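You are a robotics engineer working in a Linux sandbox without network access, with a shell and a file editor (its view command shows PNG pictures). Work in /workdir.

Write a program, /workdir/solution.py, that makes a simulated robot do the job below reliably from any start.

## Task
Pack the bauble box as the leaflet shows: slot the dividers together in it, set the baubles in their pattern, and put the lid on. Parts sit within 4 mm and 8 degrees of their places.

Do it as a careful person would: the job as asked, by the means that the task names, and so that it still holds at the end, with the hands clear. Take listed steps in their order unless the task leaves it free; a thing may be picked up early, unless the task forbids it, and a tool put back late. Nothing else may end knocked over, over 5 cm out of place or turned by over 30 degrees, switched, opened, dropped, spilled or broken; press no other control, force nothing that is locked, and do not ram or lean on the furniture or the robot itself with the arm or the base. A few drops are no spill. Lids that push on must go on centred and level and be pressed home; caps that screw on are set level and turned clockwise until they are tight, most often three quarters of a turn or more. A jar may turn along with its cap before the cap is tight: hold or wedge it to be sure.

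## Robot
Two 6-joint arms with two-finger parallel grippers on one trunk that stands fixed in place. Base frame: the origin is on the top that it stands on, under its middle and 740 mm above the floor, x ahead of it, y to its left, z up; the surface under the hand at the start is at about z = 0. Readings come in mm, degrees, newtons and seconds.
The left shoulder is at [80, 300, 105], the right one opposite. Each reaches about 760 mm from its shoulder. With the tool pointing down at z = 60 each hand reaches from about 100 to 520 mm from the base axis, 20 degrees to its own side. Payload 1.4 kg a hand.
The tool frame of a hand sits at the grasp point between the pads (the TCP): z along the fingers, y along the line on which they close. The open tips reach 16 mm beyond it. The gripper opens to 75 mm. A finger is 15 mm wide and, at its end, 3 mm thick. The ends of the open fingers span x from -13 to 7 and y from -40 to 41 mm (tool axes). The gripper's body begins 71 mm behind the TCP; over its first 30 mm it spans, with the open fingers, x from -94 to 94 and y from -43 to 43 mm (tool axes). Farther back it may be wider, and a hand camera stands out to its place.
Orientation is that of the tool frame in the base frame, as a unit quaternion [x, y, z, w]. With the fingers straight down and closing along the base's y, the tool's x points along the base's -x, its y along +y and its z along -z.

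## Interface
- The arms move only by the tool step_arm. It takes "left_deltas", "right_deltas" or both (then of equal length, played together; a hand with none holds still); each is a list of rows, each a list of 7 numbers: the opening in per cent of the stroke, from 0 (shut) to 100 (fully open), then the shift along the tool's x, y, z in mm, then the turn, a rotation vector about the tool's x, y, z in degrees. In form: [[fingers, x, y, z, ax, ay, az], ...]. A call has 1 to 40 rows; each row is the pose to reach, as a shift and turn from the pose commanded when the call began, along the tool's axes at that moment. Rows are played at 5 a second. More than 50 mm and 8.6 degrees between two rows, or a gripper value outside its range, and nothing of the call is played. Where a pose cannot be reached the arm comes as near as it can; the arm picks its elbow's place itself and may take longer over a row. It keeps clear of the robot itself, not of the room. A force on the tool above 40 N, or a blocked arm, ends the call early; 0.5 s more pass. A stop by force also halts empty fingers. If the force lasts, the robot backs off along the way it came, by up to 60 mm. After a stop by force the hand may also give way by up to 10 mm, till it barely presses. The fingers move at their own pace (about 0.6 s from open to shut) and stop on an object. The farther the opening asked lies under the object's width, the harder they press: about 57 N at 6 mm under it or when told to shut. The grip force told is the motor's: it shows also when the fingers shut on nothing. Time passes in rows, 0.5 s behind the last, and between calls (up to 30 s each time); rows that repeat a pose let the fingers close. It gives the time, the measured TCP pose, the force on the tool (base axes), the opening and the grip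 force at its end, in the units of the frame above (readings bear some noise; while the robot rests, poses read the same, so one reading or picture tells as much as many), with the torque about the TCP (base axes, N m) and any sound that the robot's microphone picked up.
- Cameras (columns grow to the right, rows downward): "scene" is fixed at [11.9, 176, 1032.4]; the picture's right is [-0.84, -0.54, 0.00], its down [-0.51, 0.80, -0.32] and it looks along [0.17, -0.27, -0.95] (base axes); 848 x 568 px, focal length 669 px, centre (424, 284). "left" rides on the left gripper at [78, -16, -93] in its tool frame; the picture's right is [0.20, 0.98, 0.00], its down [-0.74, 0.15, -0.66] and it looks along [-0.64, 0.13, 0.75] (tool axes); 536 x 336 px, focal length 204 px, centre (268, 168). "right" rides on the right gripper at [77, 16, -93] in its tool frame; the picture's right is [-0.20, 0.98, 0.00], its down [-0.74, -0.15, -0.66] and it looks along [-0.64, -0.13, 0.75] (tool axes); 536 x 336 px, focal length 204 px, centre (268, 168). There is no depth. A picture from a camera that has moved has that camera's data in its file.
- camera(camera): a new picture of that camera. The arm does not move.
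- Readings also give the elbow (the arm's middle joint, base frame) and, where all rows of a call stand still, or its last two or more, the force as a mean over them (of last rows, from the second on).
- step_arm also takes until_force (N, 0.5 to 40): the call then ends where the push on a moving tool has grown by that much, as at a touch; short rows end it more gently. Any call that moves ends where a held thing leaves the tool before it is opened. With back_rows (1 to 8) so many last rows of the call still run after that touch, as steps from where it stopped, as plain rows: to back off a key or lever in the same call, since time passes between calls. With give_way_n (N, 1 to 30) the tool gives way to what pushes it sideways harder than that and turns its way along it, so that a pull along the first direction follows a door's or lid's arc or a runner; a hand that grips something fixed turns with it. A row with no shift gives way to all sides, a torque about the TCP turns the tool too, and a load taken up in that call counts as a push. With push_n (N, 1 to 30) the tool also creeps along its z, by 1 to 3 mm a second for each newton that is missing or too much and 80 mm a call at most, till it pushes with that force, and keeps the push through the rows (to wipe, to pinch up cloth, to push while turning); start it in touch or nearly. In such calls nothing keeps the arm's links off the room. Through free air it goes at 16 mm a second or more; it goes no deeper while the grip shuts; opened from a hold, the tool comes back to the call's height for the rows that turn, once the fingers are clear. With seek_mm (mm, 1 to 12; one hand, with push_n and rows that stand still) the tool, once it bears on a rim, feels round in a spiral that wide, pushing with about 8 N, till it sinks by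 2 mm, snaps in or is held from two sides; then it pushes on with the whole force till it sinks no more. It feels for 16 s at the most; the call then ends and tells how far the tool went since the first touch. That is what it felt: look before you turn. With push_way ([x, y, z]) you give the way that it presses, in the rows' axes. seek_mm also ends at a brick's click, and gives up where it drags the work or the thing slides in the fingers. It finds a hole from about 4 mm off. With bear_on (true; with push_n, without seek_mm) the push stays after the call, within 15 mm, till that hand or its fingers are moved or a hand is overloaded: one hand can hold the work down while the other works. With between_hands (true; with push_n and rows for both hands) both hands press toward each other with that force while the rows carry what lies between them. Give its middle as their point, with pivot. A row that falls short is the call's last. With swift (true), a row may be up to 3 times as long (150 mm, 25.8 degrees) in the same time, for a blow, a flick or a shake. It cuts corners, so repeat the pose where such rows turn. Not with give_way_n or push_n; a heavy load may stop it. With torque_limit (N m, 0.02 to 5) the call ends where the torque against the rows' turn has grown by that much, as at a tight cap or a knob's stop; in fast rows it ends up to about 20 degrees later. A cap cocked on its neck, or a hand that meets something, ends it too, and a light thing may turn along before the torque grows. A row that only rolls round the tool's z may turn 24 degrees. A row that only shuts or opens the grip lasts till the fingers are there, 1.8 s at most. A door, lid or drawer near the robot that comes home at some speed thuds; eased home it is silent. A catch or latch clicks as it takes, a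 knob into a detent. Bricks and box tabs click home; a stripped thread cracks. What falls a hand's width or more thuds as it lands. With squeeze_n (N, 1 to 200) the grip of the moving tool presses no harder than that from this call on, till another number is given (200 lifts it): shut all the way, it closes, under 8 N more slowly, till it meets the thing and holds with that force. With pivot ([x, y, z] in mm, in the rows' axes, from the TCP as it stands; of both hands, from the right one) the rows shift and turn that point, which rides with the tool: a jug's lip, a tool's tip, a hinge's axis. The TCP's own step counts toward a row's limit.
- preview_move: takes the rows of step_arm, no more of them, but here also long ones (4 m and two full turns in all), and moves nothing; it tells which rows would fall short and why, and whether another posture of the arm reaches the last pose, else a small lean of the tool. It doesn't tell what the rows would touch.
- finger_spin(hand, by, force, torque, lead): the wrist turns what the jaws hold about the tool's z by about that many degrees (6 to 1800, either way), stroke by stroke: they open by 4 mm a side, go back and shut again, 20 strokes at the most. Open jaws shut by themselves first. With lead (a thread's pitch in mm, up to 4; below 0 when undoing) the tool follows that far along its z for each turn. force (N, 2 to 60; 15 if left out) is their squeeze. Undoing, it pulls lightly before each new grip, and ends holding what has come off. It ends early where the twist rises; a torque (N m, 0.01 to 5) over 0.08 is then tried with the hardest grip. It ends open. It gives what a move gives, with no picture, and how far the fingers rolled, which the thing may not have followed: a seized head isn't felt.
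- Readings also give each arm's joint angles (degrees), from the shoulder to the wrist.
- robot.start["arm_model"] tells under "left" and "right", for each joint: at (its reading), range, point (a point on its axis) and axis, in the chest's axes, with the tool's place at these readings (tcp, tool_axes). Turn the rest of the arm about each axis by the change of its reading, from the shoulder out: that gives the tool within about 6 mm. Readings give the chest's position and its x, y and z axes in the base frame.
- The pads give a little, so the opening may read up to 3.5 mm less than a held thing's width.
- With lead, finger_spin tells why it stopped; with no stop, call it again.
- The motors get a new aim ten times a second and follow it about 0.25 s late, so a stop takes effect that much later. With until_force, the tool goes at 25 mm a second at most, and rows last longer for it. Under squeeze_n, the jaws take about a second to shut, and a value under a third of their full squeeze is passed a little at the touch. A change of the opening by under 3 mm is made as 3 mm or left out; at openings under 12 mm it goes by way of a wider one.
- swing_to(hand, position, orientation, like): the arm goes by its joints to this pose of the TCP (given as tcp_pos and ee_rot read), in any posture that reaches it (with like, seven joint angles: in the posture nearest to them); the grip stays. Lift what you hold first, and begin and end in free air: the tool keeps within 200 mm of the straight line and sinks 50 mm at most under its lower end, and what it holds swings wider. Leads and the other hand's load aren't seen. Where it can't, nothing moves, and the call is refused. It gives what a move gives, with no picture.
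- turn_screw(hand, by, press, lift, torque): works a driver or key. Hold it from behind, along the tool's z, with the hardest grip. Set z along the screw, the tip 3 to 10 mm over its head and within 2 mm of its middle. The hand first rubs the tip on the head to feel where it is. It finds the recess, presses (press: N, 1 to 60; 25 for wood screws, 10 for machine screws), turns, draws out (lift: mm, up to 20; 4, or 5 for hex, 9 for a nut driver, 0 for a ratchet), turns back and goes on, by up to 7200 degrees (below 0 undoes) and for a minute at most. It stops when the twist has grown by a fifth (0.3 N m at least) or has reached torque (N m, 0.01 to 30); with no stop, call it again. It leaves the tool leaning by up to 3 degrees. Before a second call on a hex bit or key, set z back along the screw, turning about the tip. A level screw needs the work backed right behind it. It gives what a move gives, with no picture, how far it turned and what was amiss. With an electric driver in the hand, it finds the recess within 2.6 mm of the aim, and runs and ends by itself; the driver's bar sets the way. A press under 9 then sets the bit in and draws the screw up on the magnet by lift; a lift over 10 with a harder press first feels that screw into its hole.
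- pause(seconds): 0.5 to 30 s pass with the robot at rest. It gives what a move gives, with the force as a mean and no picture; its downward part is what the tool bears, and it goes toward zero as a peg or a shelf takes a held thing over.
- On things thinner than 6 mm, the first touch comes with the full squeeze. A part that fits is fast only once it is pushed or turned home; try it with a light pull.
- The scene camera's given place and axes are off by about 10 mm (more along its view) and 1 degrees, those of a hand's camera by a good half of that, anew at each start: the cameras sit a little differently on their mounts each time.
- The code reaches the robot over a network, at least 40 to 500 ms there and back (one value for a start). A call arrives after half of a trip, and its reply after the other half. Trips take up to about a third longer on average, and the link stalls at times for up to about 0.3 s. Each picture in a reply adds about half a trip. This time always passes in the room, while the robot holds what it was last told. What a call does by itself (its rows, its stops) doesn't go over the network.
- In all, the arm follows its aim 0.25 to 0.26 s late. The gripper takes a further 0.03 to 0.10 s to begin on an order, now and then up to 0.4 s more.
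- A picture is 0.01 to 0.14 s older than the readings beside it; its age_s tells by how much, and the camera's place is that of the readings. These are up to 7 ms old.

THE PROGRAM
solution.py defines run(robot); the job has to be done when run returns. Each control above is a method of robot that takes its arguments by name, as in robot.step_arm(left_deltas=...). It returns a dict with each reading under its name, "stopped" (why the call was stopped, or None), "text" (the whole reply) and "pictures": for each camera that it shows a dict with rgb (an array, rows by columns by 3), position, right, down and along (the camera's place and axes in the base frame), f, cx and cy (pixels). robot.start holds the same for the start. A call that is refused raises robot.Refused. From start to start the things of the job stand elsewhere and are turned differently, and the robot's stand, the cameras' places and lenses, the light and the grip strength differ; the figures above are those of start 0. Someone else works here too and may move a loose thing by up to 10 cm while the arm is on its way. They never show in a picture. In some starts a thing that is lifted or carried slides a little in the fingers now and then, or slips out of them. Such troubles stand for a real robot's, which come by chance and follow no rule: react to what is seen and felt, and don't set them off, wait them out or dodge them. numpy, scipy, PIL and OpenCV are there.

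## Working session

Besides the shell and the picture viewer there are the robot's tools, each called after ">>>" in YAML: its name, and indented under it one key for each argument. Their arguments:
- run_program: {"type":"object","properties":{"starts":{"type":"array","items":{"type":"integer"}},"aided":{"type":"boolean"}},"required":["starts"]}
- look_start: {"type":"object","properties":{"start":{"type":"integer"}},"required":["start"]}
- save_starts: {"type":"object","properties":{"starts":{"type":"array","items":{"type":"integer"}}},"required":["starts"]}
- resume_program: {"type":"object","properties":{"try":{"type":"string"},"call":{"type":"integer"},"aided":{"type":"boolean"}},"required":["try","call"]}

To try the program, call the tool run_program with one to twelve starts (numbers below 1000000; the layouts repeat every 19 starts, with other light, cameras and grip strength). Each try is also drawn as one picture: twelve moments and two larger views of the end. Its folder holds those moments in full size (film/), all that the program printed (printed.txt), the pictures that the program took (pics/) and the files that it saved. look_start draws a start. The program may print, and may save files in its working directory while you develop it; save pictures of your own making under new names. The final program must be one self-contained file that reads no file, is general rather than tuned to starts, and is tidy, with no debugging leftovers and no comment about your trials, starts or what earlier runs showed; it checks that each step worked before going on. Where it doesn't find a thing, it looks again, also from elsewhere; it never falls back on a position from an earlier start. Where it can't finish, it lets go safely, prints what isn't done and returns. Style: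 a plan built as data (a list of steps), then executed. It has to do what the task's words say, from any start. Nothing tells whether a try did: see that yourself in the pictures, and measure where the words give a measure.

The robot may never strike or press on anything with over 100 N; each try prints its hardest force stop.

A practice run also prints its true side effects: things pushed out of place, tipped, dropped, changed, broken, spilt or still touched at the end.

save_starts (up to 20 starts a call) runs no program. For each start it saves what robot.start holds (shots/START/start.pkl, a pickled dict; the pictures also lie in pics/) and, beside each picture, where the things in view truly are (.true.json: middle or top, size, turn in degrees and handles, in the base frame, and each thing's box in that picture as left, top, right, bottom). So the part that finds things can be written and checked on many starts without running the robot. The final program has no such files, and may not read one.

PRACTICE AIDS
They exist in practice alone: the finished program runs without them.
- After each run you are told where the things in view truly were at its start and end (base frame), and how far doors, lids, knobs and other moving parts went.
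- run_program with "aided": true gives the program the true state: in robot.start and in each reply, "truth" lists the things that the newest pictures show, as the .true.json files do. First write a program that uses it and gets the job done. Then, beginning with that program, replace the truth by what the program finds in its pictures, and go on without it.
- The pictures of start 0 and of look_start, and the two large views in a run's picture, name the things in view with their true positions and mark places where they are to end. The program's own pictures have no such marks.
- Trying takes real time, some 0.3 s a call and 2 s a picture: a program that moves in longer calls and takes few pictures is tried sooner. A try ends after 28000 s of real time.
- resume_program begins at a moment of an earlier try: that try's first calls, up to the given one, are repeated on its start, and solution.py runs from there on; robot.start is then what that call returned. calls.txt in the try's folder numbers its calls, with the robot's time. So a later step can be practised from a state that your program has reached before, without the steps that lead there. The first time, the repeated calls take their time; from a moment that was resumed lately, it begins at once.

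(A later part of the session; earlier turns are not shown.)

```bash
cd /workdir; cat runs/019_start0/dev.txt
```

```text
 587.0 #0 p0 start keys ['stopped', 'text', 't', 'left_tcp_pos', 'left_ee_rot', 'left_force', 'left_torque', 'left_opening', 'left_grasp_force', 'left_joint angles', 'left_elbow', 'right_tcp_pos', 'right_ee_rot', 'right_force', 'right_torque', 'right_opening', 'right_grasp_force', 'right_joint angles', 'right_elbow', 'chest position', 'chest axes', 'taken', 'truth', 'pictures', 'arm_model']
 653.3 #31 p12 resumed with 13 dict_keys(['red', 'green'])
 661.1 #35 p14     refit True [266.7 187.8  18.1] | est-true [-1.2 -0.4  2.1] tilt 0/0 dyaw -0.7 
 661.1 #35 p14   inspect the pink lid True [266.7 187.8  18.1] | est-true [-1.2 -0.4  2.1] tilt 0/0 dyaw -0.7
 669.8 #38 p15     refit True [267.  188.4  16.8] | est-true [-0.9  0.5  0.8] tilt 0/0 dyaw -0.8 
 674.5 #40 p15      down [-0.3 -0.2 -0.2]
 677.0 #43 p16     held open 22.6 [ 7.3 -0.1 37.3] | est-true [-0.7 -0.1  0.5] tilt 0/0 dyaw 0.3 
 680.4 #44 p16   pick None left the pink lid cost 3 rel 15 open 22.8 [ 28.2  -9.2 110.   66.7  94.9  20. ]
 683.0 #46 p17     held open 22.6 [ 7.2 -0.1 37.4] | est-true [-0.7  0.4  1.2] tilt 0/0 dyaw -0.3 
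 683.0 #46 p17   over True [65.2 38.1 50.  77.7 89.2 -0.9]
 685.3 #47 p17       line slide_home z 97 miss [ 0.3  0.6 -4.6] [-0.   0.6 -0.1] F [ 1.9 -5.4  1.3]
 692.9 #53 p17       press [236.4 -97.3  72.4] after [236.5 -98.3  75.6]
 692.9 #53 p17   slide_home True
 700.0 #57 p18     refit True [ 238.3 -100.3   38.5] | est-true [0.2 0.7 1.5] tilt 0/0 dyaw 0.1 
 700.0 #57 p18   sits True [1.2 1.4 1.8 1.7] SLOT| est-true [1. 0. 0.] tilt 0/0 dyaw 0.0
 700.0 #57 p18 STEP pink lid on the box True
 708.4 #59 p18 PRINT not done: []
```

View /workdir/runs/019_start0/film.png

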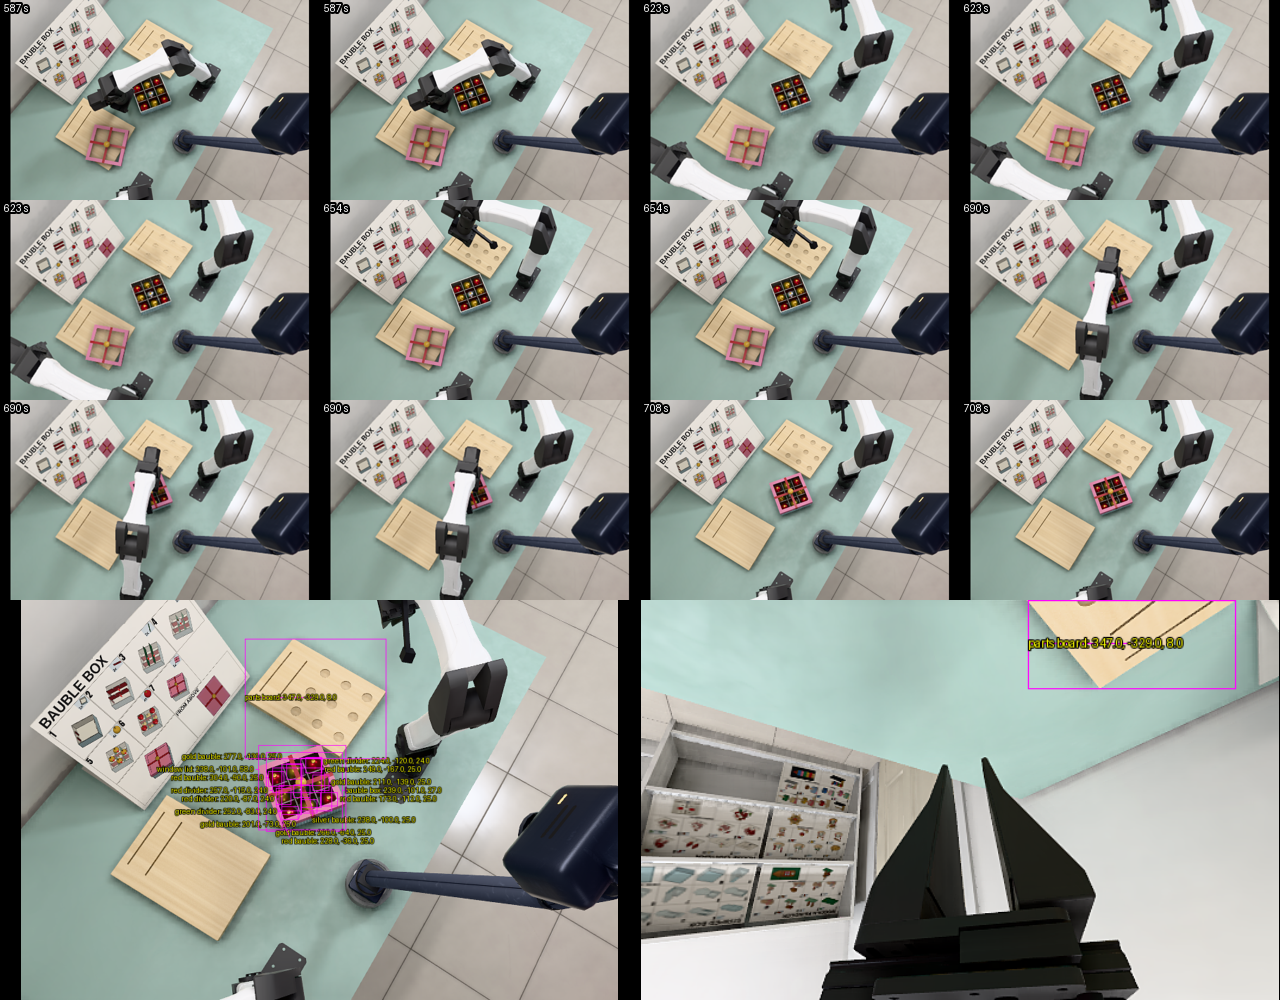

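>>> run_program:
  starts: [5,11,2,3]
  aided: true

```text
start 5: the program ran to its end; ended at 156 s after 77 calls; force stops 0; side effects: none; picture: runs/020_start5/film.png
truly, at the start (base frame, mm): bauble box middle [352.0, 47.0, 27.0], turned 83.0 degrees; red divider middle [416.0, 294.0, 26.0], turned -91.0 degrees; red divider middle [464.0, 293.0, 26.0], turned -91.0 degrees; green divider middle [412.0, -220.0, 26.0], turned -90.0 degrees; green divider middle [460.0, -220.0, 26.0], turned -90.0 degrees; silver bauble middle [135.0, -336.0, 17.0], turned -61.0 degrees; gold bauble middle [164.0, -188.0, 21.0], turned 59.0 degrees; gold bauble middle [230.0, -220.0, 33.0], turned -90.0 degrees; gold bauble middle [354.0, -284.0, 33.0], turned -90.0 degrees; gold bauble middle [292.0, -156.0, 33.0], turned -90.0 degrees; red bauble middle [292.0, -220.0, 33.0], turned -90.0 degrees; red bauble middle [354.0, -156.0, 33.0], turned -90.0 degrees; red bauble middle [292.0, -284.0, 33.0], turned -90.0 degrees; red bauble middle [354.0, -220.0, 33.0], turned -90.0 degrees; window lid middle [267.0, 263.0, 37.0], turned 86.0 degrees; parts board middle [344.0, 296.0, 8.0], turned -91.0 degrees
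truly, at the end (base frame, mm): bauble box middle [352.0, 47.0, 27.0], turned 83.0 degrees; red divider middle [375.0, 44.0, 24.0], turned 83.0 degrees; red divider middle [464.0, 293.0, 26.0], turned -91.0 degrees; green divider middle [412.0, -220.0, 26.0], turned -90.0 degrees; green divider middle [460.0, -220.0, 26.0], turned -90.0 degrees; silver bauble middle [135.0, -336.0, 17.0], turned -61.0 degrees; gold bauble middle [164.0, -188.0, 21.0], turned 59.0 degrees; gold bauble middle [230.0, -220.0, 33.0], turned -90.0 degrees; gold bauble middle [354.0, -284.0, 33.0], turned -90.0 degrees; gold bauble middle [292.0, -156.0, 33.0], turned -90.0 degrees; red bauble middle [292.0, -220.0, 33.0], turned -90.0 degrees; red bauble middle [354.0, -156.0, 33.0], turned -90.0 degrees; red bauble middle [292.0, -284.0, 33.0], turned -90.0 degrees; red bauble middle [354.0, -220.0, 33.0], turned -90.0 degrees; window lid middle [267.0, 263.0, 37.0], turned 86.0 degrees; parts board middle [344.0, 296.0, 8.0], turned -91.0 degrees
red divider in the second guides: no hand can take the red divider to its place
red divider in the second guides: no hand can take the red divider to its place
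red divider in the second guides: no hand can take the red divider to its place
red divider in the second guides: no hand can take the red divider to its place
red divider in the second guides: no hand can take the red divider to its place
red divider in the second guides: no hand can take the red divider to its place
red divider in the second guides: no hand can take the red divider to its place
red divider in the second guides: no hand can take the red divider to its place
not done: ['red divider in the second guides', 'green divider in the first notches', 'green divider in the second notches', 'silver bauble in the middle', 'gold bauble at the first side', 'gold bauble at the second side', 'gold bauble at the third side', 'gold bauble at the fourth side', 'red bauble in the first corner', 'red bauble in the second corner', 'red bauble in the third corner', 'red bauble in the fourth corner', 'pink lid on the box']
end t 156.0 pics 26

start 11: the program ran to its end; ended at 894 s after 529 calls; force stops 0; side effects: none; picture: runs/020_start11/film.png
truly, at the start (base frame, mm): bauble box middle [261.0, 35.0, 27.0], turned 75.0 degrees; red divider middle [402.0, 289.0, 26.0], turned -100.0 degrees; red divider middle [449.0, 280.0, 26.0], turned -100.0 degrees; green divider middle [412.0, -220.0, 26.0], turned -90.0 degrees; green divider middle [460.0, -220.0, 26.0], turned -90.0 degrees; silver bauble middle [142.0, -327.0, 21.0], turned -100.0 degrees; gold bauble middle [230.0, -156.0, 33.0], turned -90.0 degrees; gold bauble middle [156.0, -201.0, 21.0], turned -38.0 degrees; gold bauble middle [354.0, -284.0, 33.0], turned -90.0 degrees; gold bauble middle [292.0, -156.0, 33.0], turned -90.0 degrees; red bauble middle [292.0, -220.0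, 33.0], turned -90.0 degrees; red bauble middle [449.0, -61.0, 17.0], turned -162.0 degrees; red bauble middle [292.0, -284.0, 33.0], turned -90.0 degrees; red bauble middle [394.0, -387.0, 17.0], turned -127.0 degrees; window lid middle [288.0, 366.0, 37.0], turned 113.0 degrees; parts board middle [331.0, 301.0, 8.0], turned -100.0 degrees
truly, at the end (base frame, mm): bauble box middle [262.0, 35.0, 27.0], turned 75.0 degrees; red divider middle [284.0, 29.0, 24.0], turned 75.0 degrees; red divider middle [240.0, 41.0, 24.0], turned 75.0 degrees; green divider middle [256.0, 13.0, 24.0], turned -15.0 degrees; green divider middle [268.0, 57.0, 24.0], turned -15.0 degrees; silver bauble middle [260.0, 35.0, 25.0], turned 37.0 degrees; gold bauble middle [217.0, 47.0, 25.0], turned -66.0 degrees; gold bauble middle [249.0, -10.0, 25.0], turned -13.0 degrees; gold bauble middle [307.0, 23.0, 25.0], turned -35.0 degrees; gold bauble middle [274.0, 80.0, 25.0], turned -55.0 degrees; red bauble middle [204.0, 2.0, 25.0], turned -45.0 degrees; red bauble middle [229.0, 93.0, 25.0], turned -59.0 degrees; red bauble middle [295.0, -22.0, 25.0], turned -43.0 degrees; red bauble middle [319.0, 69.0, 25.0], turned -64.0 degrees; window lid middle [261.0, 36.0, 58.0], turned 75.0 degrees; parts board middle [331.0, 301.0, 8.0], turned -100.0 degrees
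not done: []
end t 894.0 pics 113

start 2: the program ran to its end; ended at 704 s after 439 calls; force stops 0; side effects: none; picture: runs/020_start2/film.png
truly, at the start (base frame, mm): bauble box middle [325.0, 198.0, 27.0], turned -97.0 degrees; red divider middle [415.0, 497.0, 26.0], turned -91.0 degrees; red divider middle [463.0, 496.0, 26.0], turned -91.0 degrees; green divider middle [418.0, -50.0, 26.0], turned -87.0 degrees; green divider middle [466.0, -47.0, 26.0], turned -87.0 degrees; silver bauble middle [155.0, -77.0, 21.0], turned -117.0 degrees; gold bauble middle [142.0, 0.0, 21.0], turned -52.0 degrees; gold bauble middle [154.0, 93.0, 21.0], turned -5.0 degrees; gold bauble middle [364.0, -117.0, 33.0], turned -87.0 degrees; gold bauble middle [294.0, 7.0, 33.0], turned -87.0 degrees; red bauble middle [298.0, -57.0, 33.0], turned -87.0 degrees; red bauble middle [433.0, 104.0, 17.0], turned -90.0 degrees; red bauble middle [302.0, -121.0, 33.0], turned -87.0 degrees; red bauble middle [360.0, -53.0, 33.0], turned -87.0 degrees; window lid middle [276.0, 543.0, 37.0], turned 51.0 degrees; box leaflet middle [613.0, 208.0, 133.0], turned -89.0 degrees
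truly, at the end (base frame, mm): bauble box middle [324.0, 200.0, 27.0], turned -97.0 degrees; red divider middle [347.0, 197.0, 24.0], turned -97.0 degrees; red divider middle [302.0, 203.0, 24.0], turned -97.0 degrees; green divider middle [322.0, 177.0, 24.0], turned -7.0 degrees; green divider middle [328.0, 223.0, 24.0], turned -7.0 degrees; silver bauble middle [326.0, 199.0, 25.0], turned -62.0 degrees; gold bauble middle [320.0, 153.0, 25.0], turned -9.0 degrees; gold bauble middle [329.0, 246.0, 25.0], turned 47.0 degrees; gold bauble middle [369.0, 194.0, 25.0], turned -55.0 degrees; gold bauble middle [279.0, 204.0, 25.0], turned -70.0 degrees; red bauble middle [272.0, 159.0, 25.0], turned -53.0 degrees; red bauble middle [283.0, 251.0, 25.0], turned 99.0 degrees; red bauble middle [377.0, 241.0, 25.0], turned -33.0 degrees; red bauble middle [365.0, 148.0, 25.0], turned -66.0 degrees; window lid middle [324.0, 201.0, 58.0], turned -7.0 degrees; parts board middle [344.0, 498.0, 8.0], turned -91.0 degrees
not done: []
end t 704.4 pics 97

start 3: the program ran to its end; ended at 129 s after 70 calls; force stops 0; side effects: none; picture: runs/020_start3/film.png
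truly, at the start (base frame, mm): bauble box middle [392.0, 55.0, 27.0], turned -60.0 degrees; red divider middle [395.0, 301.0, 26.0], turned -92.0 degrees; red divider middle [443.0, 300.0, 26.0], turned -92.0 degrees; green divider middle [432.0, -168.0, 26.0], turned -89.0 degrees; green divider middle [480.0, -167.0, 26.0], turned -89.0 degrees; silver bauble middle [152.0, -143.0, 21.0], turned 68.0 degrees; gold bauble middle [140.0, -64.0, 21.0], turned 49.0 degrees; gold bauble middle [375.0, -233.0, 33.0], turned -89.0 degrees; gold bauble middle [311.0, -106.0, 33.0], turned -89.0 degrees; red bauble middle [373.0, -105.0, 33.0], turned -89.0 degrees; red bauble middle [313.0, -234.0, 33.0], turned -89.0 degrees; red bauble middle [459.0, -322.0, 17.0], turned -148.0 degrees; window lid middle [277.0, 398.0, 37.0], turned -132.0 degrees; parts board middle [323.0, 303.0, 8.0], turned -92.0 degrees; parts board middle [360.0, -169.0, 8.0], turned -89.0 degrees; box leaflet middle [615.0, 70.0, 133.0], turned -90.0 degrees
truly, at the end (base frame, mm): bauble box middle [391.0, 56.0, 27.0], turned -60.0 degrees; red divider middle [443.0, 300.0, 26.0], turned -92.0 degrees; green divider middle [432.0, -168.0, 26.0], turned -89.0 degrees; green divider middle [480.0, -167.0, 26.0], turned -89.0 degrees; silver bauble middle [152.0, -143.0, 21.0], turned 68.0 degrees; gold bauble middle [140.0, -64.0, 21.0], turned 49.0 degrees; gold bauble middle [375.0, -233.0, 33.0], turned -89.0 degrees; gold bauble middle [311.0, -106.0, 33.0], turned -89.0 degrees; red bauble middle [312.0, -170.0, 33.0], turned -89.0 degrees; red bauble middle [373.0, -105.0, 33.0], turned -89.0 degrees; red bauble middle [313.0, -234.0, 33.0], turned -89.0 degrees; red bauble middle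 [459.0, -322.0, 17.0], turned -148.0 degrees; window lid middle [277.0, 398.0, 37.0], turned -132.0 degrees; parts board middle [323.0, 303.0, 8.0], turned -92.0 degrees; parts board middle [360.0, -169.0, 8.0], turned -89.0 degrees
red divider in the first guides: no hand can take the red divider to its place
red divider in the second guides: no hand can take the red divider to its place
red divider in the second guides: no hand can take the red divider to its place
red divider in the second guides: no hand can take the red divider to its place
red divider in the second guides: no hand can take the red divider to its place
red divider in the second guides: no hand can take the red divider to its place
red divider in the second guides: no hand can take the red divider to its place
red divider in the second guides: no hand can take the red divider to its place
red divider in the second guides: no hand can take the red divider to its place
not done: ['red divider in the second guides', 'green divider in the first notches', 'green divider in the second notches', 'silver bauble in the middle', 'gold bauble at the first side', 'gold bauble at the second side', 'gold bauble at the third side', 'gold bauble at the fourth side', 'red bauble in the first corner', 'red bauble in the second corner', 'red bauble in the third corner', 'red bauble in the fourth corner', 'pink lid on the box']
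end t 128.6 pics 24
```

```bash
cd /workdir; mv runs/020_start11 runs/920_start11; mv runs/020_start2 runs/820_start2; mv runs/020_start3 runs/720_start3; cat runs/020_start5/dev.txt | cut -c1-200 | head -50; cat runs/720_start3/dev.txt | cut -c1-200| head -50
```

```text
  63.8 #26 p10     box not seen
  70.2 #29 p11     box not seen
  78.7 #32 p12     box not seen
  86.5 #34 p13     box not seen
  86.5 #34 p13 known the pink lid [266.3 264.5  16.2] | est-true [-0.7  1.2  0.2] tilt 1/1 dyaw -0.0
  86.5 #34 p13 known the red divider [464.6 291.8   6. ] | est-true [ 0.6 -1.2  0. ] tilt 0/0 dyaw 0.0
  86.5 #34 p13 known the red divider [416.2 292.5   6. ] | est-true [ 0.2 -1.5  0. ] tilt 0/0 dyaw -0.4
  86.5 #34 p13 known the green divider [ 460.9 -220.     6. ] | est-true [ 0.9 -0.   0. ] tilt 0/0 dyaw -0.1
  86.5 #34 p13 known the green divider [ 412.7 -220.     6. ] | est-true [ 0.7 -0.   0. ] tilt 0/0 dyaw -0.1
  86.5 #34 p13 known the gold bauble [ 292.1 -155.8   30.1] | est-true [0.1 0.2 0.1] tilt 0/0
  86.5 #34 p13 known the gold bauble [ 230.1 -219.1   29.9] | est-true [ 0.1  0.9 -0.1] tilt 0/0
  86.5 #34 p13 known the gold bauble [ 165.2 -187.1   17.8] | est-true [ 1.2  0.9 -0.2] tilt 0/0
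  86.5 #34 p13 known the red bauble [ 354.6 -155.1   29.8] | est-true [ 0.6  0.9 -0.2] tilt 0/0
  86.5 #34 p13 known the red bauble [ 354.5 -221.    29.7] | est-true [ 0.5 -1.  -0.3] tilt 0/0
  86.5 #34 p13 known the red bauble [ 292.3 -219.4   29.8] | est-true [ 0.3  0.6 -0.2] tilt 0/0
  86.5 #34 p13 known the gold bauble [ 355.4 -282.9   30. ] | est-true [ 1.4  1.1 -0. ] tilt 0/0
  86.5 #34 p13 known the silver bauble [ 137.7 -335.6   18.1] | est-true [2.7 0.4 4.1] tilt 0/119
  86.5 #34 p13 known the red bauble [463.7 293.6  33.9] | est-true [109.7 449.6   3.9] tilt 0/0
  86.5 #34 p13 leaflet 502.39238909381737 left edge 685.0
  91.8 #36 p14     refit True [415.6 293.    6. ] | est-true [-0.4 -1.   0. ] tilt 0/0 dyaw -0.2 
  91.8 #36 p14   inspect the red divider True [415.6 293.    6. ] | est-true [-0.4 -1.   0. ] tilt 0/0 dyaw -0.2
  96.5 #38 p15     refit False [415.6 293.    6. ] | est-true [-0.4 -1.   0. ] tilt 0/0 dyaw -0.2 
 100.5 #40 p15      down [ 0.1 -0.  -0.5]
 102.0 #42 p16     held open 1.5 [-9.3  0.  39.4] | est-true [-0.1 -1.   0. ] tilt 0/0 dyaw -0.0 fit None sup 0.44 [11  0 21  0  0  0]
 104.7 #43 p16   pick None left the red divider cost 3 rel 5 open 1.5 [-1.7 19.7 87.  74.7 95.  87.2]
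 111.5 #46 p17     held open 1.5 [-9.3  0.  39.4] | est-true [0.5 1.6 0.1] tilt 0/0 dyaw -0.3 fit [ 0.5 -0.9  0.   1.6  0.3  1.5] sup 0.87 [15  0 15  0  0 24]
 111.5 #46 p17   over True [ 40.6  32.1  67.9  78.1  85.1 -56.5]
 124.7 #55 p17       press [376.7  58.5  41.3] after [377.1  58.4  42.4]
 124.7 #55 p17   slide_home True
 130.8 #59 p18   sits True (array([-0.5, -0.6]), np.float64(1.0)) SLOT| est-true [0.3 0.1 0. ] tilt 0/0 dyaw 0.0
 130.8 #59 p18 STEP red divider in the first guides True
 134.8 #62 p19     refit True [463.8 292.5   6. ] | est-true [-0.2 -0.5  0. ] tilt 0/0 dyaw -0.2 
 134.8 #62 p19   inspect the red divider True [463.8 292.5   6. ] | est-true [-0.2 -0.5  0. ] tilt 0/0 dyaw -0.2
 134.8 #62 p19 PRINT red divider in the second guides: no hand can take the red divider to its place
 137.4 #64 p20     refit True [463.8 292.7   6. ] | est-true [-0.2 -0.3  0. ] tilt 0/0 dyaw -0.2 
 137.4 #64 p20   inspect the red divider True [463.8 292.7   6. ] | est-true [-0.2 -0.3  0. ] tilt 0/0 dyaw -0.2
 137.4 #64 p20 PRINT red divider in the second guides: no hand can take the red divider to its place
 139.9 #66 p21     refit True [463.8 292.6   6. ] | est-true [-0.2 -0.4  0. ] tilt 0/0 dyaw -0.2 
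 139.9 #66 p21   inspect the red divider True [463.8 292.6   6. ] | est-true [-0.2 -0.4  0. ] tilt 0/0 dyaw -0.2
 139.9 #66 p21 PRINT red divider in the second guides: no hand can take the red divider to its place
 142.4 #68 p22     refit True [463.7 292.7   6. ] | est-true [-0.3 -0.3  0. ] tilt 0/0 dyaw -0.2 
 142.4 #68 p22   inspect the red divider True [463.7 292.7   6. ] | est-true [-0.3 -0.3  0. ] tilt 0/0 dyaw -0.2
 142.4 #68 p22 PRINT red divider in the second guides: no hand can take the red divider to its place
 144.8 #70 p23     refit True [463.8 293.    6. ] | est-true [-0.2 -0.   0. ] tilt 0/0 dyaw -0.2 
 144.8 #70 p23   inspect the red divider True [463.8 293.    6. ] | est-true [-0.2 -0.   0. ] tilt 0/0 dyaw -0.2
 144.8 #70 p23 PRINT red divider in the second guides: no hand can take the red divider to its place
 147.4 #72 p24     refit True [463.8 293.1   6. ] | est-true [-0.2  0.1  0. ] tilt 0/0 dyaw -0.2 
 147.4 #72 p24   inspect the red divider True [463.8 293.1   6. ] | est-true [-0.2  0.1  0. ] tilt 0/0 dyaw -0.2
 147.4 #72 p24 PRINT red divider in the second guides: no hand can take the red divider to its place
 149.8 #74 p25     refit True [463.6 292.7   6. ] | est-true [-0.4 -0.3  0. ] tilt 0/0 dyaw -0.1 
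  42.5 #24 p9     box [390.3  58.3  -0.8] yaw 119.2 tilt 0.4 lanes 0.1 ([392.0, 55.0, 27.0], -60.0)
  65.2 #27 p10     box not seen
  65.2 #27 p10 known the red divider [442.8 296.5   6. ] | est-true [-0.2 -3.5  0. ] tilt 0/0 dyaw -0.0
  65.2 #27 p10 known the red divider [399.3 305.    6. ] | est-true [4.3 4.  0. ] tilt 0/0 dyaw -1.0
  65.2 #27 p10 known the green divider [ 479.8 -167.     6. ] | est-true [-0.2  0.   0. ] tilt 0/0 dyaw 0.1
  65.2 #27 p10 known the green divider [ 431.7 -166.1    6. ] | est-true [-0.3  1.9  0. ] tilt 0/0 dyaw 0.1
  65.2 #27 p10 known the red bauble [ 372.6 -106.5   29.8] | est-true [-0.4 -1.5 -0.2] tilt 0/0
  65.2 #27 p10 known the gold bauble [ 311.1 -108.3   29.9] | est-true [ 0.1 -2.3 -0.1] tilt 0/0
  65.2 #27 p10 known the red bauble [ 311.8 -172.3   29.8] | est-true [-1.2 61.7 -0.2] tilt 0/0
  65.2 #27 p10 known the red bauble [ 312.5 -233.7   29.9] | est-true [-0.5  0.3 -0.1] tilt 0/0
  65.2 #27 p10 known the silver bauble [ 149.5 -144.6   18. ] | est-true [-2.5 -1.6  0. ] tilt 0/0
  65.2 #27 p10 known the gold bauble [139.  -64.   17.8] | est-true [-1.   0.  -0.2] tilt 0/0
  65.2 #27 p10 known the gold bauble [ 138.3 -240.2   17.9] | est-true [-0.7  1.8 -0.1] tilt 0/0
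  65.2 #27 p10 known the gold bauble [ 374.7 -233.9   29.7] | est-true [-0.3 -0.9 -0.3] tilt 0/0
  65.2 #27 p10 known the red bauble [ 458.1 -318.8   17.6] | est-true [-0.9  3.2  3.6] tilt 0/119
  65.2 #27 p10 known the pink lid [278.8 397.2  16.7] | est-true [ 1.7 -0.6  0.7] tilt 1/0 dyaw 0.6
  65.2 #27 p10 leaflet 517.7172736961336 left edge 715.0
  69.7 #29 p11     refit True [443.9 299.1   6. ] | est-true [ 0.9 -0.9  0. ] tilt 0/0 dyaw 0.3 
  69.7 #29 p11   inspect the red divider True [443.9 299.1   6. ] | est-true [ 0.9 -0.9  0. ] tilt 0/0 dyaw 0.3
  69.7 #29 p11 PRINT red divider in the first guides: no hand can take the red divider to its place
  72.4 #31 p12     refit True [395.8 300.    6. ] | est-true [ 0.8 -1.   0. ] tilt 0/0 dyaw 0.3 
  72.4 #31 p12   inspect the red divider True [395.8 300.    6. ] | est-true [ 0.8 -1.   0. ] tilt 0/0 dyaw 0.3
  76.9 #33 p13     refit False [395.8 300.    6. ] | est-true [ 0.8 -1.   0. ] tilt 0/0 dyaw 0.3 
  81.3 #36 p13      down [-0.5 -0.2 -1.3]
  82.6 #38 p14     held open 1.4 [-5.2 -0.  40.1] | est-true [ 0.4 -1.   0. ] tilt 0/0 dyaw 0.4 fit [ 0.6 -2.1 -0.4  3.9  0.6  1.7] sup 0.68 [18  0 16  0  0 16]
  85.0 #39 p14   pick None left the red divider cost 8 rel 15 open 1.4 [  3.3  22.8  82.   76.6 105.1  91.7]
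  89.8 #41 p15     held open 1.4 [-8.3  0.  39.9] | est-true [ 1.5 -3.2  1.9] tilt 2/0 dyaw -0.0 fit [ 0.1 -0.  -0.3  0.   0.3  0. ] sup 0.57 [23  0 17  0  0 18]
  89.8 #41 p15     box [392.2  52.5   0.5] yaw 119.8 tilt 0.6 lanes 1.7 ([392.0, 55.0, 27.0], -60.0)
  89.8 #41 p15   over True [ 30.6  36.2  61.8  69.3  82.2 -28.5]
 100.0 #48 p15       press [403.2  79.7  42.9] after [403.9  79.   43.1]
 100.0 #48 p15   slide_home True
 105.8 #52 p16   sits True (array([-0.6, -0.6]), np.float64(1.0)) SLOT| est-true [0.4 0.8 0. ] tilt 0/0 dyaw 0.0
 105.8 #52 p16 STEP red divider in the first guides True
 109.2 #55 p17     refit True [443.8 298.    6. ] | est-true [ 0.8 -2.   0. ] tilt 0/0 dyaw 0.3 
 109.2 #55 p17   inspect the red divider True [443.8 298.    6. ] | est-true [ 0.8 -2.   0. ] tilt 0/0 dyaw 0.3
 109.2 #55 p17 PRINT red divider in the second guides: no hand can take the red divider to its place
 111.5 #57 p18     refit True [444.1 297.9   6. ] | est-true [ 1.1 -2.1  0. ] tilt 0/0 dyaw 0.2 
 111.5 #57 p18   inspect the red divider True [444.1 297.9   6. ] | est-true [ 1.1 -2.1  0. ] tilt 0/0 dyaw 0.2
 111.5 #57 p18 PRINT red divider in the second guides: no hand can take the red divider to its place
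 113.7 #59 p19     refit True [444.2 298.1   6. ] | est-true [ 1.2 -1.9  0. ] tilt 0/0 dyaw 0.3 
 113.7 #59 p19   inspect the red divider True [444.2 298.1   6. ] | est-true [ 1.2 -1.9  0. ] tilt 0/0 dyaw 0.3
 113.7 #59 p19 PRINT red divider in the second guides: no hand can take the red divider to its place
 115.9 #61 p20     refit True [444.1 297.9   6. ] | est-true [ 1.1 -2.1  0. ] tilt 0/0 dyaw 0.3 
 115.9 #61 p20   inspect the red divider True [444.1 297.9   6. ] | est-true [ 1.1 -2.1  0. ] tilt 0/0 dyaw 0.3
 115.9 #61 p20 PRINT red divider in the second guides: no hand can take the red divider to its place
 118.2 #63 p21     refit True [444.  298.1   6. ] | est-true [ 1.  -1.9  0. ] tilt 0/0 dyaw 0.2 
 118.2 #63 p21   inspect the red divider True [444.  298.1   6. ] | est-true [ 1.  -1.9  0. ] tilt 0/0 dyaw 0.2
 118.2 #63 p21 PRINT red divider in the second guides: no hand can take the red divider to its place
 120.5 #65 p22     refit True [444.1 297.9   6. ] | est-true [ 1.1 -2.1  0. ] tilt 0/0 dyaw 0.4 
 120.5 #65 p22   inspect the red divider True [444.1 297.9   6. ] | est-true [ 1.1 -2.1  0. ] tilt 0/0 dyaw 0.4
```

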